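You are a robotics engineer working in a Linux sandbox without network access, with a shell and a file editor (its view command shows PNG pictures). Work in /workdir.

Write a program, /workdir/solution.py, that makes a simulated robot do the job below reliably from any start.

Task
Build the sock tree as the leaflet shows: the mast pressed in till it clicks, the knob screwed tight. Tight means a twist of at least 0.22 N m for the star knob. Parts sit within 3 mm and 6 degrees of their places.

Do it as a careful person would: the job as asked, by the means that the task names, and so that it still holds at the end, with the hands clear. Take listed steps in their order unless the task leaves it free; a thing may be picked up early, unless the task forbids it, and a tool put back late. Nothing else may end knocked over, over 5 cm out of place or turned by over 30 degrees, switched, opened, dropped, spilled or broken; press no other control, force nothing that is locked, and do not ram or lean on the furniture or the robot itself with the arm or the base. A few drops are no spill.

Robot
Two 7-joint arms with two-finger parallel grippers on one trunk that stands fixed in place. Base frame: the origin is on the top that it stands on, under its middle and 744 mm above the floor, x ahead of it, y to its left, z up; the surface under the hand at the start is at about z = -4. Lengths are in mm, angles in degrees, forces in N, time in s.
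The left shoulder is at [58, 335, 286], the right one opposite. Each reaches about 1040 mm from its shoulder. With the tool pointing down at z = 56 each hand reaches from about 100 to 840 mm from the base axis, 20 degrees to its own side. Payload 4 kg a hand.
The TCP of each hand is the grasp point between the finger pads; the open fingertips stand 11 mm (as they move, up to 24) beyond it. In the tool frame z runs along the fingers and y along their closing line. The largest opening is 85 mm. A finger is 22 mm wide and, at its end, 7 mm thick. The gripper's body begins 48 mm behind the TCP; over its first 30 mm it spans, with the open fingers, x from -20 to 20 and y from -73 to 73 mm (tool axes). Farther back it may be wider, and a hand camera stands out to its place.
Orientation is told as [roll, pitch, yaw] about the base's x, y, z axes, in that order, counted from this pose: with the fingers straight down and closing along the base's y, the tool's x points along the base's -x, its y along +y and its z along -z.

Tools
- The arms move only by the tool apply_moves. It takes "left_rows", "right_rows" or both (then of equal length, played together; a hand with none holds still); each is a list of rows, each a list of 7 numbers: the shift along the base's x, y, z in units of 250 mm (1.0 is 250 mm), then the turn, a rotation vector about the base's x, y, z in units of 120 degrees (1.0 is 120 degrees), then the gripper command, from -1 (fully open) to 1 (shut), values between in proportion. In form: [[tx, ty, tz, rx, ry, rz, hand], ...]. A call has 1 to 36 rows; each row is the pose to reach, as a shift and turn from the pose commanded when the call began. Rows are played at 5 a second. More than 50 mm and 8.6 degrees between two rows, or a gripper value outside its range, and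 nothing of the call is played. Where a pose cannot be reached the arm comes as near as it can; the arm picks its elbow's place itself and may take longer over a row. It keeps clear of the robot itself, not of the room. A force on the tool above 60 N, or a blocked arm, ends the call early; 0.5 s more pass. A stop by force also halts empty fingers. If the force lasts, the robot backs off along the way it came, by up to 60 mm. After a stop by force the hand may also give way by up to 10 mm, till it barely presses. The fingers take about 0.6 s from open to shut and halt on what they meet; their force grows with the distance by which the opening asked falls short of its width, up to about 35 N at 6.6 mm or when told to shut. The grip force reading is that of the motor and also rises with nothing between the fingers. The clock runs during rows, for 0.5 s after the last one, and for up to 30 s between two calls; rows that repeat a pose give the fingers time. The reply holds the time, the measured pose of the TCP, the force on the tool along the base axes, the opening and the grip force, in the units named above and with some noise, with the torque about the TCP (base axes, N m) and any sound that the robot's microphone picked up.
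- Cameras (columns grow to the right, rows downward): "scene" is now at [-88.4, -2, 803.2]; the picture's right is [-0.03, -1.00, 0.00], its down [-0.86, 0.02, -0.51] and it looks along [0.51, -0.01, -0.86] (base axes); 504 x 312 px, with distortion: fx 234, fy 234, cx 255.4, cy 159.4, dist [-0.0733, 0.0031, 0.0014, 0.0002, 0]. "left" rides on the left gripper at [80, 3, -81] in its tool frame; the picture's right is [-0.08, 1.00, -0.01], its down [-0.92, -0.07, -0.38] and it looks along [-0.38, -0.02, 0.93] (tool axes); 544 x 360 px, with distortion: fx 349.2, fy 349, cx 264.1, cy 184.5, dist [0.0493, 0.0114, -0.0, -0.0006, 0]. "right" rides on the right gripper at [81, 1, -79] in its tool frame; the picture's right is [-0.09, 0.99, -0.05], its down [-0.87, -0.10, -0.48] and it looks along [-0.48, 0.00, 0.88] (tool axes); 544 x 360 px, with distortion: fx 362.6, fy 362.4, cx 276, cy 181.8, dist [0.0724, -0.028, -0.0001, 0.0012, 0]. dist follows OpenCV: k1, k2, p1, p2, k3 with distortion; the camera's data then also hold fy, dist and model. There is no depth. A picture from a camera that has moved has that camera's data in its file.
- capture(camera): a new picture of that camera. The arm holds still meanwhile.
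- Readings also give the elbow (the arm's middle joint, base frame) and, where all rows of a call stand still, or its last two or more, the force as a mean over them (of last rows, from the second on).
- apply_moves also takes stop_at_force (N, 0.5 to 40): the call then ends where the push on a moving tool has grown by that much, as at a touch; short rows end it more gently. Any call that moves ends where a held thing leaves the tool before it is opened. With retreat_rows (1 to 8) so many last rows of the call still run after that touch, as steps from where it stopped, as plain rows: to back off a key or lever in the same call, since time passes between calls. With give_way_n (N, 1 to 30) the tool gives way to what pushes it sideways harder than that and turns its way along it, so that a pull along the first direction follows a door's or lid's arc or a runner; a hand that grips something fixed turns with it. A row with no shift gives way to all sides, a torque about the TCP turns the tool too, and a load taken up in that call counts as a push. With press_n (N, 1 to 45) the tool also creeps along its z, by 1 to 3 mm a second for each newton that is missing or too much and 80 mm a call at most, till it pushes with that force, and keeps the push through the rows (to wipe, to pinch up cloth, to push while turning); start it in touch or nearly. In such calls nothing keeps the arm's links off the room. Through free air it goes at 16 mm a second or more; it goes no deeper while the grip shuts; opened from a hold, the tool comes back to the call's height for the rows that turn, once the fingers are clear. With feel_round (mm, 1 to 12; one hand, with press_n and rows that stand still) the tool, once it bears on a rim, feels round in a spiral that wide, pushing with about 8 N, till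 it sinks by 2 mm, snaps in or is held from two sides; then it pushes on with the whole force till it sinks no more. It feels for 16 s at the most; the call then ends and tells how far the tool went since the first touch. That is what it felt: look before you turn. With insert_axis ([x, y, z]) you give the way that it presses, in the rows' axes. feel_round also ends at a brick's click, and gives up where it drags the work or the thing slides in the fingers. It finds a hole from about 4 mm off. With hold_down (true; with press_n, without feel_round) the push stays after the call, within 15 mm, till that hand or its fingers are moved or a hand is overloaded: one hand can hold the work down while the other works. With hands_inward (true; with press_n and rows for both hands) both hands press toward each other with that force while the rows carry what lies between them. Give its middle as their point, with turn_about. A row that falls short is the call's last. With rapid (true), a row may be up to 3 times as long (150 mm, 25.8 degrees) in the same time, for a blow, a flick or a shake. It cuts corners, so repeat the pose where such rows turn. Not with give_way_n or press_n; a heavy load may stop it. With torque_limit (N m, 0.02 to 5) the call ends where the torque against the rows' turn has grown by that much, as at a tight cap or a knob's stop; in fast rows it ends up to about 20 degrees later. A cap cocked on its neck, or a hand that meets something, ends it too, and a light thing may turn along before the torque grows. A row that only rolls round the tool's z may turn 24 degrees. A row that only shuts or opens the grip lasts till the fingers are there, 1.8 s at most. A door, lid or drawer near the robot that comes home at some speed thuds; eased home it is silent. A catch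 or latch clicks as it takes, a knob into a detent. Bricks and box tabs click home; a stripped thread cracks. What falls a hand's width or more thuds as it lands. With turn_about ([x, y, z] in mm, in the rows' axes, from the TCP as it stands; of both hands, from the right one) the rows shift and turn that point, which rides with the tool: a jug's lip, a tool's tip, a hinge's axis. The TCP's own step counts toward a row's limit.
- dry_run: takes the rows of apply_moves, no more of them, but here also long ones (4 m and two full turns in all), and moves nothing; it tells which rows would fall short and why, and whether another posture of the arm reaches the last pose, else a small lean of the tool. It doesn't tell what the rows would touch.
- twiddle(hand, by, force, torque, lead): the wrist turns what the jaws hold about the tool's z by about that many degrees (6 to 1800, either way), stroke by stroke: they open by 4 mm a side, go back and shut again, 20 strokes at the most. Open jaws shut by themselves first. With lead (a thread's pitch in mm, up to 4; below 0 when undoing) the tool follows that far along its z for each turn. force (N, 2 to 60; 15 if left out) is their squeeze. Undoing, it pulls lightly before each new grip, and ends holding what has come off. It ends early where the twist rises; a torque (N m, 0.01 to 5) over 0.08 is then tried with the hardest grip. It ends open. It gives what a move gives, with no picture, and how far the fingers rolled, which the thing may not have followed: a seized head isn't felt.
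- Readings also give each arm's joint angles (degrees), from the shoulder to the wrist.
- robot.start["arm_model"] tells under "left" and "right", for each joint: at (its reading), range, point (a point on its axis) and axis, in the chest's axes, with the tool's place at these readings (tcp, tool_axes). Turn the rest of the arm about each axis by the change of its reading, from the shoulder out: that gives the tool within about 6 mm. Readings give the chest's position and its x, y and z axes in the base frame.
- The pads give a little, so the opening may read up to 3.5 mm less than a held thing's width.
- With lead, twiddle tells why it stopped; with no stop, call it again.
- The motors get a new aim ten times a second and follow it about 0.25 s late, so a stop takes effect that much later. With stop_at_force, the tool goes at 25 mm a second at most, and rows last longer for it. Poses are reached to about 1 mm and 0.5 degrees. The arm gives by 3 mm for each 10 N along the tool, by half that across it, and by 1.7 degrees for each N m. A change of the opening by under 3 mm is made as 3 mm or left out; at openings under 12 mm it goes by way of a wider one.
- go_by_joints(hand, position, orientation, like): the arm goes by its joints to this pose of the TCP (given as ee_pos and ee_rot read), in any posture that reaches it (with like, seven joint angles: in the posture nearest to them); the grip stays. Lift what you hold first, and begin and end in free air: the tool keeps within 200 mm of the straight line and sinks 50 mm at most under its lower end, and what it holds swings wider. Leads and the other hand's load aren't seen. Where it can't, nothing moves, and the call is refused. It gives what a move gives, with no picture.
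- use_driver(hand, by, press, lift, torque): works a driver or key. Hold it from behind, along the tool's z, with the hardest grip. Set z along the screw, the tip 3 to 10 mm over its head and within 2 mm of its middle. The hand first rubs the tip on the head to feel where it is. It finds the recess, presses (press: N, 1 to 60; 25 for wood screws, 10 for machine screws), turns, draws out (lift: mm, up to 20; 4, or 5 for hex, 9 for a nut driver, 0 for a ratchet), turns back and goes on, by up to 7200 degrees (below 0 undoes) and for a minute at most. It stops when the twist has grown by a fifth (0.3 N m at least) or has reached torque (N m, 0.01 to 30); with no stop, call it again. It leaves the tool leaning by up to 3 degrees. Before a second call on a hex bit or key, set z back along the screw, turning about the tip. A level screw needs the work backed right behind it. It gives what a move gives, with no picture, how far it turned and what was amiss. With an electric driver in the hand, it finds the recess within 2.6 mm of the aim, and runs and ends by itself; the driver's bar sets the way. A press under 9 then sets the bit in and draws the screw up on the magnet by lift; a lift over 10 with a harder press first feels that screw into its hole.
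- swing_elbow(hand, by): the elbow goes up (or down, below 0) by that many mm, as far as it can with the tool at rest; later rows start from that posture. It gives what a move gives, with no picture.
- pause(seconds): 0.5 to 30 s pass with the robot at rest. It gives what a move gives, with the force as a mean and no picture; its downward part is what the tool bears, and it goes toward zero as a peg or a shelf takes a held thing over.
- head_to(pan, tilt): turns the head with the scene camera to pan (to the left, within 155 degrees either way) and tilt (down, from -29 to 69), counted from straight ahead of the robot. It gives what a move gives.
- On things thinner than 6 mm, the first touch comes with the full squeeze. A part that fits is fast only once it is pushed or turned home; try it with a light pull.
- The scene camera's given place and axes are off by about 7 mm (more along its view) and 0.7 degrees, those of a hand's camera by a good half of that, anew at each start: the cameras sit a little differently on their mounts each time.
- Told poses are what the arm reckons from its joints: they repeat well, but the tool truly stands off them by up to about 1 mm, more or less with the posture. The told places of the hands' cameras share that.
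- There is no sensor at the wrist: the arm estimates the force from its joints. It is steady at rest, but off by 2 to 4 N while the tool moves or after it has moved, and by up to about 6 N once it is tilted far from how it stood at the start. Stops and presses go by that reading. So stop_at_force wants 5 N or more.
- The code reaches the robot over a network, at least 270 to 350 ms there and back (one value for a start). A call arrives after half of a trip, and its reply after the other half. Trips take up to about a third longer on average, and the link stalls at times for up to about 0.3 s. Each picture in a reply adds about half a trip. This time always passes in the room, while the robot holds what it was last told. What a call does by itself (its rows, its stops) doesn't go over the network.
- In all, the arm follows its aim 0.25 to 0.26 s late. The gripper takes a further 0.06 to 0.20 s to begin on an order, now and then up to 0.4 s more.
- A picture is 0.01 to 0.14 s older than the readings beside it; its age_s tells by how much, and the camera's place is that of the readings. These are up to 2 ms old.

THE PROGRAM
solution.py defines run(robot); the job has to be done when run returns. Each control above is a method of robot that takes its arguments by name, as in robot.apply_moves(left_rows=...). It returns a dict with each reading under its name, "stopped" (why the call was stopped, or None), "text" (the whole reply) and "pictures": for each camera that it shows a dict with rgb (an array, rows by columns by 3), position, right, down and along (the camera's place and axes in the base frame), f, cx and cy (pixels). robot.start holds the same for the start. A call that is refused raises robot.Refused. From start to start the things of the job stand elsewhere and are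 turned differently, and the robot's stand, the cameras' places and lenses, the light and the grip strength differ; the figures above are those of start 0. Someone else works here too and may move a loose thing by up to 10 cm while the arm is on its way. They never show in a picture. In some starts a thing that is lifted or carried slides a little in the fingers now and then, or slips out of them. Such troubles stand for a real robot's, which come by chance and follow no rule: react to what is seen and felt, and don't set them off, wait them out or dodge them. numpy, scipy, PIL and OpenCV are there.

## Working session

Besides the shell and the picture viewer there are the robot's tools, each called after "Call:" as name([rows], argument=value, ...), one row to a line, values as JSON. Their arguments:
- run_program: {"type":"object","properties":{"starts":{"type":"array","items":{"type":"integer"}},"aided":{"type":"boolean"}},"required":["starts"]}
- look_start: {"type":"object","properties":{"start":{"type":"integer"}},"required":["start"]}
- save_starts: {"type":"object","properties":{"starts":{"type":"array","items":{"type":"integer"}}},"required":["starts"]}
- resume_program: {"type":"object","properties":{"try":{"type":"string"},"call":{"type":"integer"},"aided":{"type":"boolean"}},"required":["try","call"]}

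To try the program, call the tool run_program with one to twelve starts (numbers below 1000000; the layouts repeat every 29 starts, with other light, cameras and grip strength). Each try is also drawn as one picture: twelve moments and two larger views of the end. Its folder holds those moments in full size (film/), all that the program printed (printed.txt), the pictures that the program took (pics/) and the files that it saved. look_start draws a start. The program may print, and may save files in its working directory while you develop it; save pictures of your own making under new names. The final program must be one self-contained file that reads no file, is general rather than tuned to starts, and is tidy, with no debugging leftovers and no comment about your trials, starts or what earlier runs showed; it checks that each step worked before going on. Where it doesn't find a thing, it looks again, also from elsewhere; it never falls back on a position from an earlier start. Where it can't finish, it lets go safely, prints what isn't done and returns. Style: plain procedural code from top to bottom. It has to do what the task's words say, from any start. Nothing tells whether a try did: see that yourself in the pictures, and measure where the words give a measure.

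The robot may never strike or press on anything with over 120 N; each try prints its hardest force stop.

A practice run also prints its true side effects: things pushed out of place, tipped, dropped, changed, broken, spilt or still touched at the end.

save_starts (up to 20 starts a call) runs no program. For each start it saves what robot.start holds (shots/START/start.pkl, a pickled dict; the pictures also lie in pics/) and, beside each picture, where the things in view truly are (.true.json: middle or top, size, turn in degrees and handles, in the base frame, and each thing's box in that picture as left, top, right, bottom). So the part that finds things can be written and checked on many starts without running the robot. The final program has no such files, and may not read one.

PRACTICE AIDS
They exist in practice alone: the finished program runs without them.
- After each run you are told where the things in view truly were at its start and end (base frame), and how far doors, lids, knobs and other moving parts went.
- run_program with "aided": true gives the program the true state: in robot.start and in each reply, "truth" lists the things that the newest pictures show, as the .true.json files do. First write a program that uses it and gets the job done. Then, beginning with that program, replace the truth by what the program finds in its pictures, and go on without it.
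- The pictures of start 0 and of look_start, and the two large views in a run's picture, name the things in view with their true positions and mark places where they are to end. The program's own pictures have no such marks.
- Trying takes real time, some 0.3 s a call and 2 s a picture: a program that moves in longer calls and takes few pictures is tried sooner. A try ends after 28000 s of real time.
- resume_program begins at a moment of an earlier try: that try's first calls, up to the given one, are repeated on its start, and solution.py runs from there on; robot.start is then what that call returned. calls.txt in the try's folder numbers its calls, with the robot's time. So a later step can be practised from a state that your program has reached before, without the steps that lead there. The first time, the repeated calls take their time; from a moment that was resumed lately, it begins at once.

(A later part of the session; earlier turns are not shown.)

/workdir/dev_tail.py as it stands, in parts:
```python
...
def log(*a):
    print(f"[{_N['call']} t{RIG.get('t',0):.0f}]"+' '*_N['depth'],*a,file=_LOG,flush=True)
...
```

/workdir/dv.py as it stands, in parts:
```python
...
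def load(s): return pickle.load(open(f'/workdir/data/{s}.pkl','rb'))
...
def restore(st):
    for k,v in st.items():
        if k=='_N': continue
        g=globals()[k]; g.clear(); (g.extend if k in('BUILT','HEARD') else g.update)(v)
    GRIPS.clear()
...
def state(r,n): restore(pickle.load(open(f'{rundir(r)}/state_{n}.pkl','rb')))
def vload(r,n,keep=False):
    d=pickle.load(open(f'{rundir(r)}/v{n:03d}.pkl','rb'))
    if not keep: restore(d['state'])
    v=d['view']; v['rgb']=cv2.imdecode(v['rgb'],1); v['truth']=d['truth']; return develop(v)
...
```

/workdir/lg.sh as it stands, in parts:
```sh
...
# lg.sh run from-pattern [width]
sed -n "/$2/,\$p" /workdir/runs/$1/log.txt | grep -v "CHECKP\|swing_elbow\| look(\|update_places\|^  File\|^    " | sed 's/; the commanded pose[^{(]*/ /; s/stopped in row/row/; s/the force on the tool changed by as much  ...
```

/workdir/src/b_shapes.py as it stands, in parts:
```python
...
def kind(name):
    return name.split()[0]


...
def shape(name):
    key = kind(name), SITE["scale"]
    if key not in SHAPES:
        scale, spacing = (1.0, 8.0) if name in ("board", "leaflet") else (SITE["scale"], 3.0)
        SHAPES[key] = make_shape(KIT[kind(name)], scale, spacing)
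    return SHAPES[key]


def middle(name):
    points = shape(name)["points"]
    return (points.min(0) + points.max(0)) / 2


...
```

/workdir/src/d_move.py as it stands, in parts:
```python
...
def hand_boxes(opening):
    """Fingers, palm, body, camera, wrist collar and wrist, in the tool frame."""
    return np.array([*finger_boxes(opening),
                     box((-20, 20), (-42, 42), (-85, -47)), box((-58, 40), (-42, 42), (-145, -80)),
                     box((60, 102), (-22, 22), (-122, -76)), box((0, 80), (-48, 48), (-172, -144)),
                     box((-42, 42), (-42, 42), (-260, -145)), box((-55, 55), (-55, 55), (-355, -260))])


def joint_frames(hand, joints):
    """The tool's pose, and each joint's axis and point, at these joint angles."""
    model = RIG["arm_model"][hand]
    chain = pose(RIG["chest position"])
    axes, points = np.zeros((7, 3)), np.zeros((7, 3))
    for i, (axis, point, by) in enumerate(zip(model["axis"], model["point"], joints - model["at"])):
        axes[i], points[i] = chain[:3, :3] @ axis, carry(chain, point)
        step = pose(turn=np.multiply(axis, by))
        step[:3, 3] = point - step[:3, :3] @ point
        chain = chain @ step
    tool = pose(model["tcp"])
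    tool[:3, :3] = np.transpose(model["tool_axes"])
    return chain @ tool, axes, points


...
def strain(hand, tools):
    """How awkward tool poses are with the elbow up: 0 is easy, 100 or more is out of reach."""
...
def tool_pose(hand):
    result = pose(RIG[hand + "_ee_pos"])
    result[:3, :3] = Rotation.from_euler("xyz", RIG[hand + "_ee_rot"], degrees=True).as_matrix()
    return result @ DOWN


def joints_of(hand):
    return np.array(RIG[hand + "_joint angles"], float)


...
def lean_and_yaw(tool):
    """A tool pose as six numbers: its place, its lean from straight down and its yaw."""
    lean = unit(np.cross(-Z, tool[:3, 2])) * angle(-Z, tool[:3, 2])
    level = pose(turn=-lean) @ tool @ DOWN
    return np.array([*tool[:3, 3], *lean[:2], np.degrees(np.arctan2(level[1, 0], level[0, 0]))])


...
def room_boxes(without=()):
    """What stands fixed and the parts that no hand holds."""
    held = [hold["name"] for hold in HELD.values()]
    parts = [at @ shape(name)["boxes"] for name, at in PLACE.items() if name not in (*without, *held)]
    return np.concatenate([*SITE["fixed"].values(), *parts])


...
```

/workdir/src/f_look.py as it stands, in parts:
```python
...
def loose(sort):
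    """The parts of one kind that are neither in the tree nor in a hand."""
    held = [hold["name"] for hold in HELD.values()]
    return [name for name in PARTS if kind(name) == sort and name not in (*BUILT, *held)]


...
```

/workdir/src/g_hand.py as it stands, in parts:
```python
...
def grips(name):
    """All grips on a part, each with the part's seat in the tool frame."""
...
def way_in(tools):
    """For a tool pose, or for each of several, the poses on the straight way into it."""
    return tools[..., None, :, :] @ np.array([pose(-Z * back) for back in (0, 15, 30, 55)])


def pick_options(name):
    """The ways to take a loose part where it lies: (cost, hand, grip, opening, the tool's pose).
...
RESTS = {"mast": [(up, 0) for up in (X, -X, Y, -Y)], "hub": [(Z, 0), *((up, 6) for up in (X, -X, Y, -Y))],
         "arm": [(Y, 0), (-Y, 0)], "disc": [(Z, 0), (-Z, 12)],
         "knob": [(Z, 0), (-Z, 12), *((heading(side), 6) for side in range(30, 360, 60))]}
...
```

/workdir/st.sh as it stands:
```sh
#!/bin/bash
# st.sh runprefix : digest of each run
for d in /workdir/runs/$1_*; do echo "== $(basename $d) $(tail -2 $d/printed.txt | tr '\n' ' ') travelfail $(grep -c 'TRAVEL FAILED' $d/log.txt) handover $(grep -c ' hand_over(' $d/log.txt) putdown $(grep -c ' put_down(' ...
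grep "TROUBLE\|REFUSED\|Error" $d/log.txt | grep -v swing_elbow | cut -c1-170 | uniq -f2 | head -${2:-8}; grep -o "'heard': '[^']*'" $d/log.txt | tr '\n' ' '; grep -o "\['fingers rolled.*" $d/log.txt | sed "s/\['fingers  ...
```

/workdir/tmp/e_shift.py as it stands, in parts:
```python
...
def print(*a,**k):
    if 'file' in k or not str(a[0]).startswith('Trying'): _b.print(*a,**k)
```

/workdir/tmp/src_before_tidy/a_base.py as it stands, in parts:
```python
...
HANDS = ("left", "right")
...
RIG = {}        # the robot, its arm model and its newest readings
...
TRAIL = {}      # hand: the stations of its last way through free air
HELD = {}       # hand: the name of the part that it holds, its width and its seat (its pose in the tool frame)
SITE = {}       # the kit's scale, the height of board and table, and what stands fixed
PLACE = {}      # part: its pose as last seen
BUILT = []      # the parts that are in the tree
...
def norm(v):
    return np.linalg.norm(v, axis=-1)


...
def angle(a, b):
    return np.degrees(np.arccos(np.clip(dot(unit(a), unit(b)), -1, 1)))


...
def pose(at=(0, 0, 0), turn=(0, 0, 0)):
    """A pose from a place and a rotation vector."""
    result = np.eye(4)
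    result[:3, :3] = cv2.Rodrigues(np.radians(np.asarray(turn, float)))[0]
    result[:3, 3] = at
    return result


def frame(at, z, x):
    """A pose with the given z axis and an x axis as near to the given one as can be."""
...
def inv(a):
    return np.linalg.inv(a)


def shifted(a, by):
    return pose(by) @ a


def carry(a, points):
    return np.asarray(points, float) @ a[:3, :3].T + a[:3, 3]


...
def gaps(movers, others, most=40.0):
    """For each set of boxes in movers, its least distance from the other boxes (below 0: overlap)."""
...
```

```bash
cd /workdir && ./st.sh 022 12 | cut -c1-200; grep -h "TESTSHIFT\|rough_foot(\[v" runs/022_start44/log.txt runs/022_start65/log.txt | cut -c1-200; grep -v "CHECKP\|update_pl" runs/022_start44/log.txt | sed -n '/locate(arm/,$p' | head -50 | cut -c1-260
```

```text
== 022_start30 The sock tree is built. calls 412 views 152 cpu 224 t 1176.8  travelfail 7 handover 3 putdown 0 feel 0
[66 t222]   TROUBLE the tree was not in its place
'heard': 'snap' 720.0] 720.0] 412.0T] 11.0T] 
== 022_start32 The sock tree is built. calls 487 views 179 cpu 252 t 1305.2  travelfail 32 handover 7 putdown 1 feel 0
[75 t215]   TROUBLE the tree was not in its place
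[226 t578]   TROUBLE the arm slipped out
[319 t776]   TROUBLE the tree was not in its place
[404 t959]   TROUBLE the disc did not go in
[440 t1039]  TROUBLE the knob slipped out
'heard': 'snap' 'heard': 'thud' 'heard': 'thud' 'heard': 'thud' 720.0] 720.0] 200.0T] 17.0T] 
== 022_start33 The sock tree is built. calls 440 views 167 cpu 219 t 1182.4  travelfail 2 handover 2 putdown 1 feel 0
[60 t165]   TROUBLE the tree was not in its place
[227 t511]  TROUBLE the arm did not come between the fingers
[265 t595]   TROUBLE the tree was not in its place
[378 t831]  TROUBLE the knob slipped out
'heard': 'snap' 'heard': 'thud' 720.0] 720.0] 720.0] 158.0T] 11.0T] 
== 022_start34 Stopped: no hand gets at the arm. Not done: fit arm 4, fit disc, fit knob, screw the knob tight. calls 339 views 130 cpu 194 t 832.7  travelfail 10 handover 2 putdown 0 feel 0
[63 t181]   TROUBLE the tree was not in its place
[260 t608]  TROUBLE the arm slipped out
[303 t704]  TROUBLE no hand gets at the arm
'heard': 'snap' 'heard': 'thud' 
== 022_start44 Stopped: the arm cannot be brought over the tree. Not done: fit arm 1, fit arm 2, fit arm 3, fit arm 4, fit disc, fit knob, screw the knob tight. calls 182 views 65 cpu 266 t 490.8  tra
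[74 t198]   TROUBLE the tree was not in its place
[176 t437]  TROUBLE the arm cannot be brought over the tree
'heard': 'snap' 
== 022_start65 The sock tree is built. calls 545 views 187 cpu 297 t 1582.6  travelfail 36 handover 7 putdown 1 feel 0
[51 t158]  TROUBLE the mast slipped out
[60 t178]  TROUBLE the mast has been moved
[95 t258]   TROUBLE the tree was not in its place
[290 t746]  TROUBLE the arm slipped out
[328 t844]   TROUBLE the tree was not in its place
[373 t976]  TROUBLE the arm did not come between the fingers
[393 t1046]  TROUBLE the arm has been moved
[408 t1096]  TROUBLE the arm slipped out
'heard': 'snap' 'heard': 'thud' 720.0] 720.0] 336.0T] 11.0T] 
[61 t171]  TESTSHIFT true <[464.8  20.8   5.9] z[  0   0 100] x[-10 100   0]>
[61 t171]  TESTSHIFT <[490.1  32.    5.9] z[  0   0 100] x[-39  92   0]>
[74 t198]   rough_foot([view28, view29], [0.94]) -> [0.50, <[464.8  20.6   7.2] z[  0   0 100] x[99 11  0]>, 0.94] 
[117 t296]  TESTSHIFT true <[465.3  22.4   6.2] z[  0   0 100] x[-10 100   0]>
[117 t296]  TESTSHIFT <[429.2   6.4   6.2] z[  0   0 100] x[16 99  0]>
[128 t316]   rough_foot([view48, view49], [0.94]) -> [0.40, <[464.   21.4   6.4] z[  0   0 100] x[100   6   0]>, 0.94] 
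[82 t229]  TESTSHIFT true <[ 499.7 -121.2   -1.4] z[  0   0 100] x[99 12  0]>
[82 t229]  TESTSHIFT <[507.3 -48.4  -1.4] z[  0   0 100] x[96 27  0]>
[95 t258]   rough_foot([view36, view37], [1.06]) -> [0.40, <[ 499.8 -120.9   -0.6] z[  0   0 100] x[99 14  0]>, 1.06] 
[140 t388]  TESTSHIFT true <[ 500.2 -121.9   -1. ] z[  0   0 100] x[99 13  0]>
[140 t388]  TESTSHIFT <[ 536.7 -201.3   -1. ] z[  0   0 100] x[100  -4   0]>
[151 t409]   rough_foot([view56, view57], [1.06]) -> [0.44, <[ 500.2 -120.9   -0. ] z[  0   0 100] x[99 14  0]>, 1.06] 
[286 t733]  TESTSHIFT true <[ 499.8 -120.7    0.2] z[  0   0 100] x[99 12  0]>
[286 t733]  TESTSHIFT <[ 466.2 -190.     0.2] z[  0   0 100] x[92 38  0]>
[328 t844]   rough_foot([view116, view117], [1.06]) -> [0.37, <[ 500.  -121.     0.5] z[  0   0 100] x[99 14  0]>, 1.06] 
[151 t360]  locate(arm 2)
[154 t368]   look([left, right], arr(26, 3), 215) -> view60 
[157 t378]   look([left], arr(26, 3), 215, list8) -> view61 
[157 t378]    detect(arm, [view60, view61], [<[ 457.7 -274.6   25.8] z[  1   2 100] x[100   0  -1]>, <[ 571.  -129.    10.8] z[37 93 -2] x[-93  37   0]>, <[ 680.8 -324.6   23.2] z[  1   1 100] x[-98  19   1]>, <[ 588.2 -199.1   25.1] z[  0   1 100] x[-99  14  
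[157 t378]  options 108 [('5.08', 'left', '[102.9   0.    5.4]', '200.00'), ('5.09', 'left', '[96.7  0.   5.4]', '200.00'), ('5.09', 'left', '[90.7  0.   5.4]', '200.00')]
[160 t389]  ends_borne(arm 2, <[ 571.7 -128.4   11.7] z[37 93 -1] x[-93  37   0]>, view62) -> True 
[160 t389]  unmoved(arm 2, view62) -> True 
[160 t389]  grasp(left, arm 2, {..}, <[478.4 -85.4  32.3] z[  -1   -1 -100] x[ 93 -37   0]>)
[161 t389]   > apply_moves {'stop_at_force': 9} STOP: None  ([477.7, -85.0, 31.9], 'F', [-0.6, -1.6, 0.8], 'M', [0.21, -0.31, 0.02], 'w', 33.2)
[162 t394]   shut 11.2 36.0 [-0.6, -1.8, 0.7]
[162 t394]  -> True
[163 t394]  ends_borne(arm 2, <[ 571.2 -128.5   11.4] z[37 93 -1] x[-93  37   0]>, view63) -> True 
[164 t397]  hand_over(left, list40)
[169 t410]   see_held(left, [view64, view65]) -> None 
[169 t410]      seat 0.41 d [0.3 0.2 0.7] [ 0.   0.6 -0.1] c [ 564.3 -285.   330.4] ([563.0, -285.0, 330.0], 20.0, 44)
[170 t415]   grasp(right, arm 2, {..}, <[ 529.3 -309.6  339.8] z[  5  73 -68] x[-96 -16 -24]>)
[171 t415]    > apply_moves {'stop_at_force': 9} STOP: None  ([529.1, -309.6, 340.1], 'F', [-0.3, -1.2, 0.3], 'M', [-0.12, 0.02, -0.27], 'w', 26.8)
[172 t419]    shut 11.2 36.2 [-0.5, -1.2, 0.5]
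[172 t419]   -> True
[172 t419]   let_go(left)
[174 t422]  -> True
[176 t437]  TRAVEL FAILED travel(right, <[469.1  55.7 299.4] z[ 26   2 -97] x[-96  -7 -26]>, <[500.9  23.9 287.4] z[ 26   2 -97] x[-96  -7 -26]>) [ 168.4  -23.1  141.2   76.4   14.    85.2 -162.2] None
[176 t437]  TRAVEL FAILED travel(right, <[469.1  -7.9 299.4] z[ 26   2 -97] x[-96  -7 -26]>, <[500.9  23.9 287.4] z[ 26   2 -97] x[-96  -7 -26]>) [ 168.4  -23.1  141.2   76.4   14.    85.2 -162.2] None
[176 t437]  TRAVEL FAILED travel(right, <[500.9  68.9 299.4] z[ 26   2 -97] x[-96  -7 -26]>, <[500.9  23.9 287.4] z[ 26   2 -97] x[-96  -7 -26]>) [ 168.4  -23.1  141.2   76.4   14.    85.2 -162.2] None
[176 t437]  TRAVEL FAILED travel(right, <[429.8  26.2 299.4] z[ -2  26 -97] x[  7 -96 -26]>, <[461.7  58.  287.4] z[ -2  26 -97] x[  7 -96 -26]>) [ 168.4  -23.1  141.2   76.4   14.    85.2 -162.2] None
[176 t437]  TRAVEL FAILED travel(right, <[416.7  58.  299.4] z[ -2  26 -97] x[  7 -96 -26]>, <[461.7  58.  287.4] z[ -2  26 -97] x[  7 -96 -26]>) [ 168.4  -23.1  141.2   76.4   14.    85.2 -162.2] None
[176 t437]  TRAVEL FAILED travel(right, <[493.5  26.2 299.4] z[ -2  26 -97] x[  7 -96 -26]>, <[461.7  58.  287.4] z[ -2  26 -97] x[  7 -96 -26]>) [ 168.4  -23.1  141.2   76.4   14.    85.2 -162.2] None
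[176 t437]  TRAVEL FAILED travel(right, <[459.4 -13.  299.4] z[-26  -2 -97] x[ 96   7 -26]>, <[427.5  18.8 287.4] z[-26  -2 -97] x[ 96   7 -26]>) [ 168.4  -23.1  141.2   76.4   14.    85.2 -162.2] None
[176 t437]  TRAVEL FAILED travel(right, <[427.5 -26.2 299.4] z[-26  -2 -97] x[ 96   7 -26]>, <[427.5  18.8 287.4] z[-26  -2 -97] x[ 96   7 -26]>) [ 168.4  -23.1  141.2   76.4   14.    85.2 -162.2] None
[176 t437]  TRAVEL FAILED travel(right, <[427.5  63.8 299.4] z[  -5    0 -100] x[100   7  -5]>, <[427.5  18.8 287.4] z[-26  -2 -97] x[ 96   7 -26]>) [ 168.4  -23.1  141.2   76.4   14.    85.2 -162.2] None
[176 t437]  TRAVEL FAILED travel(right, <[511.8 -15.4 299.4] z[  2 -26 -97] x[ -7  96 -26]>, <[466.8 -15.4 287.4] z[  2 -26 -97] x[ -7  96 -26]>) [ 168.4  -23.1  141.2   76.4   14.    85.2 -162.2] None
[176 t437]  TRAVEL FAILED travel(right, <[498.6  16.5 299.4] z[  2 -26 -97] x[ -7  96 -26]>, <[466.8 -15.4 287.4] z[  2 -26 -97] x[ -7  96 -26]>) [ 168.4  -23.1  141.2   76.4   14.    85.2 -162.2] None
[176 t437]  TRAVEL FAILED travel(right, <[434.9  16.5 299.4] z[  2 -26 -97] x[ -7  96 -26]>, <[466.8 -15.4 287.4] z[  2 -26 -97] x[ -7  96 -26]>) [ 168.4  -23.1  141.2   76.4   14.    85.2 -162.2] None
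[176 t437]  TROUBLE the arm cannot be brought over the tree
[176 t437] build(arm)
[176 t437]  TRAVEL FAILED travel(right, <[469.1  55.7 299.4] z[ 26   2 -97] x[-96  -7 -26]>, <[500.9  23.9 287.4] z[ 26   2 -97] x[-96  -7 -26]>) [ 168.4  -23.1  141.2   76.4   14.    85.2 -162.2] None
[176 t437]  TRAVEL FAILED travel(right, <[469.1  -7.9 299.4] z[ 26   2 -97] x[-96  -7 -26]>, <[500.9  23.9 287.4] z[ 26   2 -97] x[-96  -7 -26]>) [ 168.4  -23.1  141.2   76.4   14.    85.2 -162.2] None
[176 t437]  TRAVEL FAILED travel(right, <[500.9  68.9 299.4] z[ 26   2 -97] x[-96  -7 -26]>, <[500.9  23.9 287.4] z[ 26   2 -97] x[-96  -7 -26]>) [ 168.4  -23.1  141.2   76.4   14.    85.2 -162.2] None
[176 t437]  TRAVEL FAILED travel(right, <[459.4 -13.  299.4] z[-26  -2 -97] x[ 96   7 -26]>, <[427.5  18.8 287.4] z[-26  -2 -97] x[ 96   7 -26]>) [ 168.4  -23.1  141.2   76.4   14.    85.2 -162.2] None
[176 t437]  TRAVEL FAILED travel(right, <[427.5 -26.2 299.4] z[-26  -2 -97] x[ 96   7 -26]>, <[427.5  18.8 287.4] z[-26  -2 -97] x[ 96   7 -26]>) [ 168.4  -23.1  141.2   76.4   14.    85.2 -162.2] None
[176 t437]  TRAVEL FAILED travel(right, <[427.5  63.8 299.4] z[  -5    0 -100] x[100   7  -5]>, <[427.5  18.8 287.4] z[-26  -2 -97] x[ 96   7 -26]>) [ 168.4  -23.1  141.2   76.4   14.    85.2 -162.2] None
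[176 t437]  TRAVEL FAILED travel(right, <[511.8 -15.4 299.4] z[  2 -26 -97] x[ -7  96 -26]>, <[466.8 -15.4 287.4] z[  2 -26 -97] x[ -7  96 -26]>) [ 168.4  -23.1  141.2   76.4   14.    85.2 -162.2] None
[176 t437]  TRAVEL FAILED travel(right, <[498.6  16.5 299.4] z[  2 -26 -97] x[ -7  96 -26]>, <[466.8 -15.4 287.4] z[  2 -26 -97] x[ -7  96 -26]>) [ 168.4  -23.1  141.2   76.4   14.    85.2 -162.2] None
[176 t437]  TRAVEL FAILED travel(right, <[434.9  16.5 299.4] z[  2 -26 -97] x[ -7  96 -26]>, <[466.8 -15.4 287.4] z[  2 -26 -97] x[ -7  96 -26]>) [ 168.4  -23.1  141.2   76.4   14.    85.2 -162.2] None
[176 t437]  TRAVEL FAILED travel(right, <[429.8  26.2 299.4] z[ -2  26 -97] x[  7 -96 -26]>, <[461.7  58.  287.4] z[ -2  26 -97] x[  7 -96 -26]>) [ 168.4  -23.1  141.2   76.4   14.    85.2 -162.2] None
[176 t437]  TRAVEL FAILED travel(right, <[416.7  58.  299.4] z[ -2  26 -97] x[  7 -96 -26]>, <[461.7  58.  287.4] z[ -2  26 -97] x[  7 -96 -26]>) [ 168.4  -23.1  141.2   76.4   14.    85.2 -162.2] None
[176 t437]  TRAVEL FAILED travel(right, <[493.5  26.2 299.4] z[ -2  26 -97] x[  7 -96 -26]>, <[461.7  58.  287.4] z[ -2  26 -97] x[  7 -96 -26]>) [ 168.4  -23.1  141.2   76.4   14.    85.2 -162.2] None
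[176 t437]  TROUBLE the arm cannot be brought over the tree
[176 t437] build(arm)
[176 t437]  put_down(right)
```

```bash
cd /workdir && cat > tmp/t.py <<'E'
from dv import *
import re
for n in sorted(int(re.findall(r'state_(\d+)',f)[0]) for f in glob.glob('runs/022_start44/state_*')):
    state('022_start44',n); print(n,joints_of('right'),lean_and_yaw(tool_pose('right')))
for n in range(44,66):
    vload('022_start44',n); print('v',n,joints_of('right'),lean_and_yaw(tool_pose('right')))
state('022_start44',176); print(np.array(TRAIL['right']))
E
./py tmp/t.py | tail -36; sed -n 172,184p runs/022_start44/calls.txt | cut -c1-200; grep -v "CHECKP\|update_pl" runs/022_start34/log.txt | sed -n '/^\[25[0-9]/,/^\[31/p' | cut -c1-220 | grep -v "seat \|tree \|see_\|> apply" | head -70
```

```text
120 [130.8 -19.9 142.5  82.3  12.   82.   21.4] [ 470.  -480.   330.1    0.1    0.1 -170.2]
128 [ 96.6 -49.3  99.9 114.2  -8.8  53.8  83.8] [ 425.2 -288.4  272.7   54.6   -9.2 -110.2]
129 [ 96.7 -49.3  99.9 114.2  -8.7  53.8  83.8] [ 425.4 -287.9  272.8   54.5   -9.2 -110.1]
133 [124.2 -22.2 131.1  82.5  16.6  82.9  16.8] [ 470.1 -479.8  329.8    0.1    0.1 -170.2]
151 [149.1 -71.2 109.9  72.5  -3.4  78.6  50.6] [ 521.2  -87.9  247.8   59.3   31.9 -109.6]
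157 [123.5 -22.5 130.   82.5  17.1  83.   16.5] [ 470.1 -480.4  330.3    0.1    0.1 -170. ]
164 [123.5 -22.5 130.   82.5  17.1  83.   16.5] [ 470.2 -480.4  330.2    0.1    0.1 -170. ]
176 [ 168.4  -23.1  141.2   76.4   14.    85.2 -162.2] [ 499.7 -200.5  340.6    0.4    0.1   43.9]
182 [133.9 -19.  147.6  82.5   9.9  81.3  23.6] [ 470.1 -479.6  329.8    0.2   -0.2 -170. ]
v 44 [130.8 -19.9 142.5  82.3  12.   82.   21.5] [ 469.9 -480.1  330.1    0.1    0.1 -170.2]
v 45 [146.2 -64.  118.3  81.7 -12.7  75.9  59.2] [ 485.3 -101.6  248.5   59.3   31.8 -109.8]
v 46 [146.2 -64.  118.3  81.7 -12.7  75.9  59.2] [ 485.3 -101.6  248.5   59.3   31.8 -109.8]
v 47 [146.2 -64.  118.3  81.7 -12.7  75.9  59.2] [ 485.3 -101.6  248.5   59.3   31.8 -109.8]
v 48 [139.7 -37.7  97.8  80.7   8.8  79.6  90.6] [ 469.6 -130.4  376.1   30.5    7.   -53.5]
v 49 [ 96.6 -49.3  99.9 114.2  -8.8  53.8  83.8] [ 425.2 -288.4  272.7   54.6   -9.2 -110.2]
v 50 [124.2 -22.2 131.2  82.5  16.6  82.9  16.8] [ 470.1 -479.8  329.8    0.2    0.1 -170.2]
v 51 [149.2 -71.3 109.9  72.5  -3.4  78.7  50.7] [ 521.1  -87.4  247.5   59.3   32.  -109.5]
v 52 [149.2 -71.3 109.9  72.5  -3.4  78.7  50.7] [ 521.1  -87.4  247.5   59.3   32.  -109.5]
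v 53 [149.2 -71.3 109.9  72.5  -3.4  78.7  50.7] [ 521.1  -87.4  247.5   59.3   32.  -109.5]
v 54 [149.1 -71.2 109.9  72.5  -3.4  78.6  50.6] [ 521.2  -87.9  247.8   59.3   31.9 -109.6]
v 55 [149.1 -71.2 109.9  72.5  -3.4  78.6  50.6] [ 521.2  -87.9  247.8   59.3   31.9 -109.6]
v 56 [149.1 -71.2 109.9  72.5  -3.4  78.6  50.6] [ 521.2  -87.9  247.8   59.3   31.9 -109.6]
v 57 [149.1 -71.2 109.9  72.5  -3.4  78.6  50.6] [ 521.2  -87.9  247.8   59.3   31.9 -109.6]
v 58 [149.1 -71.2 109.9  72.5  -3.4  78.6  50.6] [ 521.2  -87.9  247.8   59.3   31.9 -109.6]
v 59 [149.1 -71.2 109.9  72.5  -3.4  78.6  50.6] [ 521.2  -87.9  247.8   59.3   31.9 -109.6]
v 60 [123.6 -22.5 130.1  82.5  17.1  83.   16.6] [ 470.2 -480.4  330.2    0.1    0.1 -170. ]
v 61 [123.5 -22.5 130.   82.5  17.1  83.   16.5] [ 470.1 -480.4  330.3    0.1    0.1 -170. ]
v 62 [123.5 -22.5 130.   82.5  17.1  83.   16.5] [ 470.2 -480.3  330.3    0.1    0.1 -170. ]
v 63 [123.5 -22.5 130.   82.5  17.1  83.   16.5] [ 470.2 -480.4  330.2    0.1    0.1 -170. ]
v 64 [ 130.9  -31.8  148.6   73.7  -29.1   92.9 -142. ] [ 526.2 -349.4  376.5   47.2   -3.2   16.1]
v 65 [ 130.9  -31.8  148.6   73.7  -29.1   92.9 -142. ] [ 526.2 -349.4  376.5   47.2   -3.2   16.1]
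[[ 529.3 -309.2  339.2   46.6   -2.8   15.1]
 [ 487.1 -419.7  410.    40.9  -21.5    3.7]
 [ 540.5 -298.6  340.    -0.   -15.2   65.7]
 [ 489.6 -174.4  460.4   10.6    1.2   40.2]
 [ 500.  -200.   340.     0.    -0.    44. ]]
172 419.1 s apply_moves
173 420.3 s apply_moves
174 422.3 s apply_moves
175 427.5 s apply_moves
176 437.2 s apply_moves
177 475.2 s apply_moves
178 479.9 s apply_moves
179 481.2 s apply_moves
180 483.2 s apply_moves
181 487.9 s apply_moves
182 490.8 s swing_elbow
[250 t593]    look([right], arr(90, 3), 220, list38) -> view95 
[250 t593]   -> True
[254 t597]   look([right], arr(9, 3), 500) -> view98 
[256 t599]   look([right], arr(9, 3), 500, list18) -> view99 
[256 t599]   rough_foot([view98, view99], [0.95]) -> [0.41, <[447.7  -7.    2.4] z[  0   0 100] x[ -1 100   0]>, 0.95] 
[257 t602] build(arm)
[259 t606]  TRAVEL FAILED travel(left, <[403.4 -52.9 306.7] z[  0  26 -97] x[-1 97 26]>, <[448.4 -52.9 294.7] z[  0  26 -97] x[-1 97 26]>) [ 26.6  52.2 -59.3  45.1  33.6 108.4  98.1] stopped in row 4 (left hand): the hel
[260 t608]  TROUBLE the arm slipped out
[260 t608] build(arm)
[260 t608]  locate(arm 1)
[262 t611]   look([left, right], arr(26, 3), 215) -> view100 
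[264 t613]   look([left], arr(26, 3), 215, list9) -> view101 
[264 t613]    detect(arm, [view100, view101], [<[ 484.4 -312.7   23.7] z[  1   1 100] x[-61  79   0]>]) -> [[0.65, <[ 484.9 -312.7   23.5] z[  1   1 100] x[-61  79   0]>]] 
[264 t613]  options 190 [('2.26', 'right', '[22.7  0.   5.5]', '0.00'), ('2.84', 'right', '[22.7  0.   5.5]', '0.00'), ('3.26', 'right', '[22.7  0.   5.5]', '1.00')]
[266 t624]  > swing_elbow {'hand': 'left', 'by': 200} STOP: None {'left hand out of reach, approached as far as the arm can': 'row 1'} ([469.7, 479.2, 330.1], 'F', [0.2, -1.4, -1.3], 'M', [0.13, -0.09, -0.19], 'w', 14.9)
[269 t629]  ends_borne(arm 1, <[ 484.4 -312.8   23.5] z[  1   1 100] x[-61  79   0]>, view102) -> True 
[269 t629]  unmoved(arm 1, view102) -> True 
[269 t629]  grasp(right, arm 1, {..}, <[ 471.2 -294.5   49.3] z[  -1   -1 -100] x[ 61 -79   0]>)
[271 t634]   shut 11.2 29.9 [1.4, -0.5, 0.3]
[271 t634]  -> True
[272 t634]  ends_borne(arm 1, <[ 485.4 -312.3   24.3] z[  1   1 100] x[-61  79   0]>, view103) -> True 
[276 t644]  insert(right, 0, view104)
[276 t644]   look_on(right, <[448.  -24.9 199.4] z[  0   0 100] x[   1 -100    0]>)
[279 t651]    > swing_elbow {'hand': 'left', 'by': 200} STOP: None {'left hand out of reach, approached as far as the arm can': 'row 1'} ([500.2, 199.9, 340.7], 'F', [0.3, -1.5, 1.6], 'M', [-0.04, -0.12, -0.24], 'w', 85.
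[279 t654]    TRAVEL FAILED travel(left, <[365.6 -79.7 328.9] z[ 62   8 -78] x[-73 -31 -61]>) [ -3.1  23.2 -30.6  74.4  11.6  85.5 133.5] None
[279 t654]    TRAVEL FAILED travel(left, <[367.8 -90.4 327.9] z[ 59  17 -79] x[-79  -7 -61]>) [ -3.1  23.2 -30.6  74.4  11.6  85.5 133.5] None
[279 t654]    TRAVEL FAILED travel(left, <[336.  -64.9 295.6] z[ 82   6 -57] x[-32  87 -36]>) [ -3.1  23.2 -30.6  74.4  11.6  85.5 133.5] None
[279 t654]    TRAVEL FAILED travel(left, <[361.  -67.2 326.8] z[ 68  -3 -74] x[-60 -59 -54]>) [ -3.1  23.2 -30.6  74.4  11.6  85.5 133.5] None
[279 t654]    TRAVEL FAILED travel(left, <[345.8 -84.1 306.4] z[ 74  16 -65] x[-63  51 -59]>) [ -3.1  23.2 -30.6  74.4  11.6  85.5 133.5] None
[279 t654]    TRAVEL FAILED travel(left, <[349.7 -74.8 313.8] z[ 76   3 -65] x[-56 -48 -68]>) [ -3.1  23.2 -30.6  74.4  11.6  85.5 133.5] None
[281 t662]    look([left], arr(90, 3), 220, list38) -> view105 5s
[281 t662]   -> True
[289 t676]   lower(right, <[449.9 -48.3 227.8] z[   0    0 -100] x[ -6 100   0]>, 3)
[292 t680]   astray(<[448.9 -25.8 200. ] z[  0   0 100] x[   5 -100    0]>, <[448.8 -26.2 200. ] z[  0   0 100] x[   6 -100    0]>) -> [0.42, 0.08] 
[292 t680]  let_go(right)
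[294 t686]  check_built(arm 1, <[448.8 -26.2 200. ] z[  0   0 100] x[   6 -100    0]>)
[296 t686]   astray(<[448.3 -27.  200. ] z[ -3  -5 100] x[   6 -100   -5]>, <[448.8 -26.2 200. ] z[  0   0 100] x[   6 -100    0]>) -> [0.97, 3.11] 
[296 t686]      inplace arm 1 0.64 True
[296 t686] build(arm)
[296 t686]  locate(arm 4)
[296 t686]   search(arm, None)
[299 t694]    look([left, right], arr(9, 3), 360) -> view114 
[299 t694]     detect(arm, [view114], []) -> [[0.43, <[379.2 -80.1   2.5] z[-19 -98   1] x[ 98 -19   1]>]] 
[301 t700]   look([left, right], arr(26, 3), 215) -> view115 
[303 t704]   look([left], arr(26, 3), 215, list10) -> view116 
[303 t704]    detect(arm, [view115, view116], [<[379.2 -80.1   2.5] z[-19 -98   1] x[ 98 -19   1]>]) -> [[0.51, <[380.3 -77.8   9.5] z[-19 -98   2] x[ 98 -19  -1]>]] 
[303 t704]  options 0 []
[303 t704]  TROUBLE no hand gets at the arm
[303 t704] build(arm)
[303 t704]  locate(arm 4)
[306 t718]   look([left, right], arr(26, 3), 215) -> view117 
[308 t725]   look([left], arr(26, 3), 215, list10) -> view118 
[308 t725]    detect(arm, [view117, view118], [<[380.3 -77.8   9.5] z[-19 -98   2] x[ 98 -19  -1]>]) -> [[0.49, <[380.6 -77.6   8.2] z[-20 -98   3] x[ 98 -20   0]>]] 
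[308 t725]  options 0 []
[308 t725]  TROUBLE no hand gets at the arm
[308 t725] build(arm)
[308 t725]  locate(arm 4)
[310 t730]   look([left, right], arr(26, 3), 215) -> view119 
```

View /workdir/runs/022_start34/film.png

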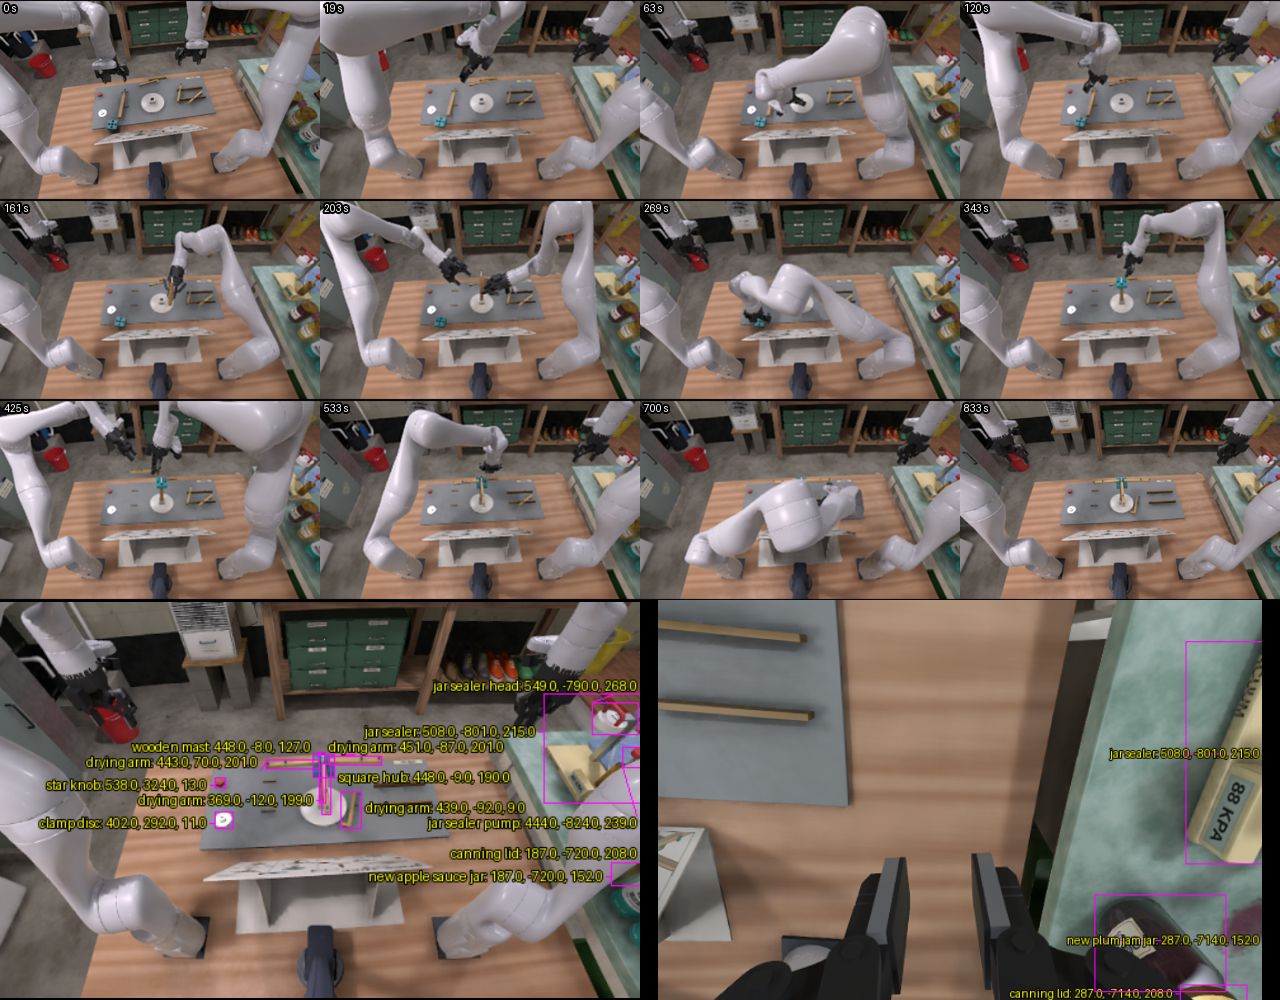

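```bash
cd /workdir && cat > tmp/t.py <<'E'
from dv import *
import re
for n in range(20,45):
    d=pickle.load(open(f'runs/022_start44/v{n:03d}.pkl','rb')); restore(d['state']); print('v',n,d['state']['_N']['call'],joints_of('right'),lean_and_yaw(tool_pose('right')))
print(RIG['arm_model']['right']['range'])
for r in sorted(glob.glob('runs/0[12][0-9]_*')):
    if r<'runs/019': continue
    J=np.array([[pickle.load(open(f,'rb'))['RIG'][h+'_joint angles'] for h in HANDS] for f in glob.glob(r+'/state_*')])
    if J[...,1].min()<10 or np.abs(J[...,[0,2]]).max()>115: print(r,J[...,1].min(0),np.abs(J[...,0]).max(0),np.abs(J[...,2]).max(0))
state('022_start34',303); name='arm 4'; room=room_boxes([name])
def opts(room):
    res=[]
    for grip, askew in itertools.product(grips(name), (0, 7, -7, 14, -14)):
        spot = pose(carry(grip["seat"], grip["spot"]))
        tools = way_in(PLACE[name] @ inv(grip["seat"]) @ spot @ pose(turn=X * askew) @ inv(spot))
        lean = angle(tools[0, :3, 2], -Z)
        if lean<75:
            b=tools[:,None]@hand_boxes(grip['width']+8)
            res.append((round(gaps(b,room,10.).min(),1),{n:round(gaps(b,PLACE[n]@shape(n)['boxes'],10.).min(),1) for n in BUILT if gaps(b,PLACE[n]@shape(n)['boxes'],10.).min()<3},grip['spot'],round(lean),askew,[round(strain(h,tools).max(),1) for h in HANDS],tools[0,:3,2]))
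    return sorted(res,key=lambda r:-r[0])
for r in opts(room)[:12]: print(str(r).replace('np.float64',''))
del PLACE['arm 1']; print(len(pick_options(name)))
E
./py tmp/t.py
```

```text
v 20 47 [ 58.3  55.8   5.7  56.7  -7.9  69.3 -61.1] [400.5 202.5  93.5   0.4   3.  171. ]
v 21 50 [ 58.3  59.6   5.4  59.2  -8.3  62.9 -60.7] [399.5 203.1  38.8   0.5   3.  171. ]
v 22 55 [ 18.3  71.9 -54.9  58.1   7.8  48.8  97.8] [472.1 266.5 118.9  42.3  19.1 -41.5]
v 23 56 [ 18.3  71.9 -54.9  58.1   7.8  48.8  97.8] [472.1 266.5 118.9  42.3  19.1 -41.5]
v 24 64 [-30.   18.  -13.9  81.2   4.4  81.2  26.4] [ 469.7 -479.9  329.9   -0.2   -0.1 -169.7]
v 25 68 [-27.2  65.1 -38.3  93.2 -37.4  56.3  55.9] [ 501.7  -90.5  123.8   66.5   14.4 -154.9]
v 26 69 [-27.2  65.1 -38.3  93.2 -37.4  56.3  55.9] [ 501.7  -90.5  123.8   66.5   14.4 -154.9]
v 27 70 [-27.2  65.1 -38.3  93.2 -37.4  56.3  55.9] [ 501.7  -90.5  123.8   66.5   14.4 -154.9]
v 28 72 [-61.8  40.4 -57.1 103.8 -26.9  56.6  97.4] [ 485.8 -261.5  272.3   54.5   -9.2 -110.1]
v 29 74 [ 105.1   25.8   29.3   83.6   25.8   82.9 -137.2] [268.1  64.2 333.5 -15.9 -35.4 125.6]
v 30 79 [131.7 -19.6 143.7  82.4  11.6  81.7  21.9] [ 469.9 -479.8  329.8    0.    -0.  -170. ]
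v 31 82 [156.3 -56.9 134.1  85.8 -13.6  65.1  12.2] [ 492.6  -83.5  162.1   46.1   23.6 -164. ]
v 32 83 [156.3 -56.9 134.1  85.8 -13.6  65.1  12.2] [ 492.6  -83.5  162.1   46.1   23.6 -164. ]
v 33 84 [156.3 -56.9 134.1  85.8 -13.6  65.1  12.2] [ 492.6  -83.5  162.1   46.1   23.6 -164. ]
v 34 87 [156.3 -56.8 134.1  85.9 -13.6  64.9  12.2] [ 492.6  -83.5  162.1   46.1   23.6 -164. ]
v 35 88 [156.3 -56.8 134.1  85.9 -13.6  64.9  12.2] [ 492.6  -83.5  162.1   46.1   23.6 -164. ]
v 36 92 [156.3 -56.8 134.1  85.9 -13.6  64.9  12.2] [ 492.6  -83.5  162.1   46.1   23.6 -164. ]
v 37 93 [156.3 -56.8 134.1  85.9 -13.6  64.9  12.2] [ 492.6  -83.5  162.1   46.1   23.6 -164. ]
v 38 96 [156.3 -56.8 134.1  85.9 -13.6  64.9  12.1] [ 492.6  -83.5  162.    46.1   23.6 -164. ]
v 39 97 [156.3 -56.8 134.1  85.9 -13.6  64.9  12.1] [ 492.6  -83.5  162.    46.1   23.6 -164. ]
v 40 101 [131.  -19.9 142.8  82.3  11.9  82.   21.5] [ 470.1 -479.9  330.2    0.2    0.1 -170.2]
v 41 109 [130.9 -19.9 142.7  82.3  11.9  81.9  21.5] [ 469.9 -480.2  330.1    0.1    0.  -170.2]
v 42 111 [130.9 -19.9 142.6  82.3  11.9  82.   21.5] [ 469.8 -480.3  330.2    0.1    0.  -170.2]
v 43 114 [130.9 -19.9 142.5  82.3  11.9  82.   21.5] [ 470.  -480.   330.1    0.2    0.1 -170.2]
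v 44 119 [130.8 -19.9 142.5  82.3  12.   82.   21.5] [ 469.9 -480.1  330.1    0.1    0.1 -170.2]
[[-175.0, 175.0], [-126.0, 126.0], [-175.0, 175.0], [2.0, 145.0], [-175.0, 175.0], [-117.0, 117.0], [-175.0, 175.0]]
runs/020_start37 [17.3  7.8] [67.1 64.7] [73.  71.3]
runs/022_start44 [ 18.9 -71.2] [ 77.4 168.4] [ 66.3 147.6]
((0.7), {}, array([104.1,   0. ,   5.5]), 16, 0, [(0.2), (0.0)], array([-0.3,  0. , -1. ]))
((0.0), {'foot': (0.0)}, array([31.2,  0. ,  5.5]), 16, -7, [(0.1), (101.0)], array([ 0.3,  0.1, -1. ]))
((-0.7), {'foot': (1.7), 'arm 1': (-0.7)}, array([97.8,  0. ,  5.5]), 16, 0, [(0.1), (0.0)], array([-0.3,  0. , -1. ]))
((-0.7), {'arm 1': (1.5)}, array([104.1,   0. ,   5.5]), 17, 7, [(0.8), (0.0)], array([-0.2,  0.2, -1. ]))
((-1.1), {'foot': (1.1), 'arm 1': (-0.7)}, array([97.8,  0. ,  5.5]), 16, 0, [(0.1), (0.0)], array([-0.3,  0. , -1. ]))
((-1.1), {}, array([104.1,   0. ,   5.5]), 16, 0, [(0.2), (0.0)], array([-0.3,  0. , -1. ]))
((-1.2), {'foot': (-1.0), 'hub': (-1.2), 'arm 1': (-0.8)}, array([91.8,  0. ,  5.5]), 17, -7, [(0.0), (0.0)], array([-0.3, -0.1, -1. ]))
((-1.2), {'foot': (0.9), 'hub': (1.6)}, array([97.8,  0. ,  5.5]), 17, -7, [(0.0), (0.0)], array([-0.3, -0.1, -1. ]))
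((-1.2), {}, array([104.1,   0. ,   5.5]), 17, -7, [(0.0), (0.0)], array([-0.3, -0.1, -1. ]))
((-1.3), {'arm 1': (-1.3)}, array([97.8,  0. , 23.7]), 29, 0, [(101.7), (0.5)], array([ 0.1,  0.5, -0.9]))
((-1.6), {'foot': (-1.5)}, array([31.2,  0. ,  5.5]), 16, -7, [(0.1), (101.0)], array([ 0.3,  0.1, -1. ]))
((-1.7), {'foot': (0.3)}, array([31.2,  0. ,  5.5]), 19, -14, [(0.0), (102.0)], array([ 0.3,  0.2, -0.9]))
26
```

```bash
cd /workdir && nproc && cat > tmp/t.py <<'E'
from dv import *
import re, multiprocessing as mp
def job(a):
    r,name,nb,seed=a
    for n in sorted(int(re.findall(r'state_(\d+)',f)[0]) for f in glob.glob(f'runs/{r}/state_*')):
        state(r,n)
        if len(BUILT)==nb and not HELD: break
    if name=='arm': name=loose('arm')[0]
    rng=np.random.default_rng(seed); out=[]
    for _ in range(10):
        while 1:
            up=RESTS[kind(name)][rng.integers(min(3,len(RESTS[kind(name)])))][0]
            rest = inv(frame(middle(name), up, np.roll(up, 1) + 0.1)); rest = shifted(rest, Z * (0.2 - carry(rest, shape(name)["points"])[:, 2].min()))
            d=rng.normal(0,90,2); 
            at=PLACE['foot']@pose((*d,11*SITE['scale'] if norm(d)<60 else 0),Z*rng.uniform(0,360))@rest
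            if gaps((at@shape(name)['boxes'])[None],room_boxes([name]))[0]>-0.5: break
        PLACE[name]=at; out.append((kind(name),nb,round(norm(d)),len(pick_options(name))))
    return out
jobs=[(r,n,nb,i) for i,r in enumerate(['022_start30','022_start32','022_start33','022_start65']) for n,nb in(('hub',2),('arm',4),('arm',6),('disc',7),('knob',8))]
R=sum(mp.Pool(4).map(job,jobs),[])
for k in sorted({r[:2] for r in R}):
    x=[r for r in R if r[:2]==k]; print(k,len(x),'none:',sorted(r[2] for r in x if r[3]==0),'few:',sorted(r[2] for r in x if 0<r[3]<3))
state('022_start44',133); j=joints_of('right'); l=j.copy(); l[0]-=180; l[2]-=180; l[1]*=-1
for s in np.linspace(0,1,7): print(lean_and_yaw(joint_frames('right',j+(l-j)*s)[0]))
E
time ./py tmp/t.py
```

```text
2
('arm', 4) 40 none: [25] few: []
('arm', 6) 40 none: [25, 60, 171] few: [41, 41]
('disc', 7) 40 none: [46, 54, 56, 56, 60, 111] few: [85, 113]
('hub', 2) 40 none: [50, 56, 60] few: []
('knob', 8) 40 none: [44, 46, 47, 56, 58, 60, 91, 93, 113, 124, 155] few: [171]
[ 470.2 -479.7  330.1    0.1    0.1 -170.2]
[ 450.9 -489.6  417.1   -3.7  -11.1 -171.6]
[ 436.9 -476.6  466.3  -11.8  -15.4 -171.4]
[ 442.9 -460.5  460.7  -18.3  -12.4 -170.2]
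[ 456.5 -461.1  412.1  -18.7   -5.3 -168.9]
[ 459.6 -475.2  354.9  -11.7    0.7 -168.7]
[ 450.6 -492.9  330.1    0.1    0.1 -170.2]
real	0m57.555s
user	1m44.174s
sys	0m0.132s
```

```bash
cd /workdir && cat > tmp/t2.py <<'E'
from dv import *
import re
for r in sorted(glob.glob('runs/0*')):
    if not glob.glob(r+'/log.txt'): continue
    L=open(r+'/log.txt').read()
    if 'TESTDROP' in L: continue
    for m in re.finditer(r'\[(\d+) t(\d+)\] +TROUBLE the (\w+) slipped',L):
        try: state(r,int(m[1]))
        except Exception as e: continue
        sh=re.findall(r't(\d+)\] +shut ',L[:m.start()])
        p=SITE.get('lost at'); 
        if p is not None: print(r[5:],m[3],'after',int(m[2])-int(sh[-1]),'s board',carry(inv(SITE['board']),p).round())
E
./py tmp/t2.py
```

```text
018_start1 arm after 6 s board [218.  49. 122.]
019_start14 mast after 4 s board [-181.    1.   84.]
019_start15 hub after 4 s board [-312.   87.  224.]
019_start15 arm after 19 s board [113. -10. 271.]
019_start15 arm after 34 s board [121.  21. 158.]
019_start18 hub after 4 s board [-216. -114.  181.]
019_start18 arm after 10 s board [ 70.  51. 306.]
019_start9 mast after 2 s board [-162.   11.   54.]
020_start26 arm after 4 s board [314.  41. 170.]
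020_start27 mast after 2 s board [-161.   -2.   62.]
021_start31 arm after 8 s board [ 323. -179.  127.]
022_start32 arm after 6 s board [145. 105. 123.]
022_start32 arm after 7 s board [283. 141. 199.]
022_start32 knob after 7 s board [-132.    1.  283.]
022_start33 knob after 7 s board [-223.  -73.  305.]
022_start34 arm after 35 s board [ 46. -29. 274.]
022_start65 mast after 3 s board [-160.  -19.   57.]
022_start65 arm after 17 s board [141.   9. 287.]
022_start65 arm after 4 s board [ 24. -21.  42.]
```

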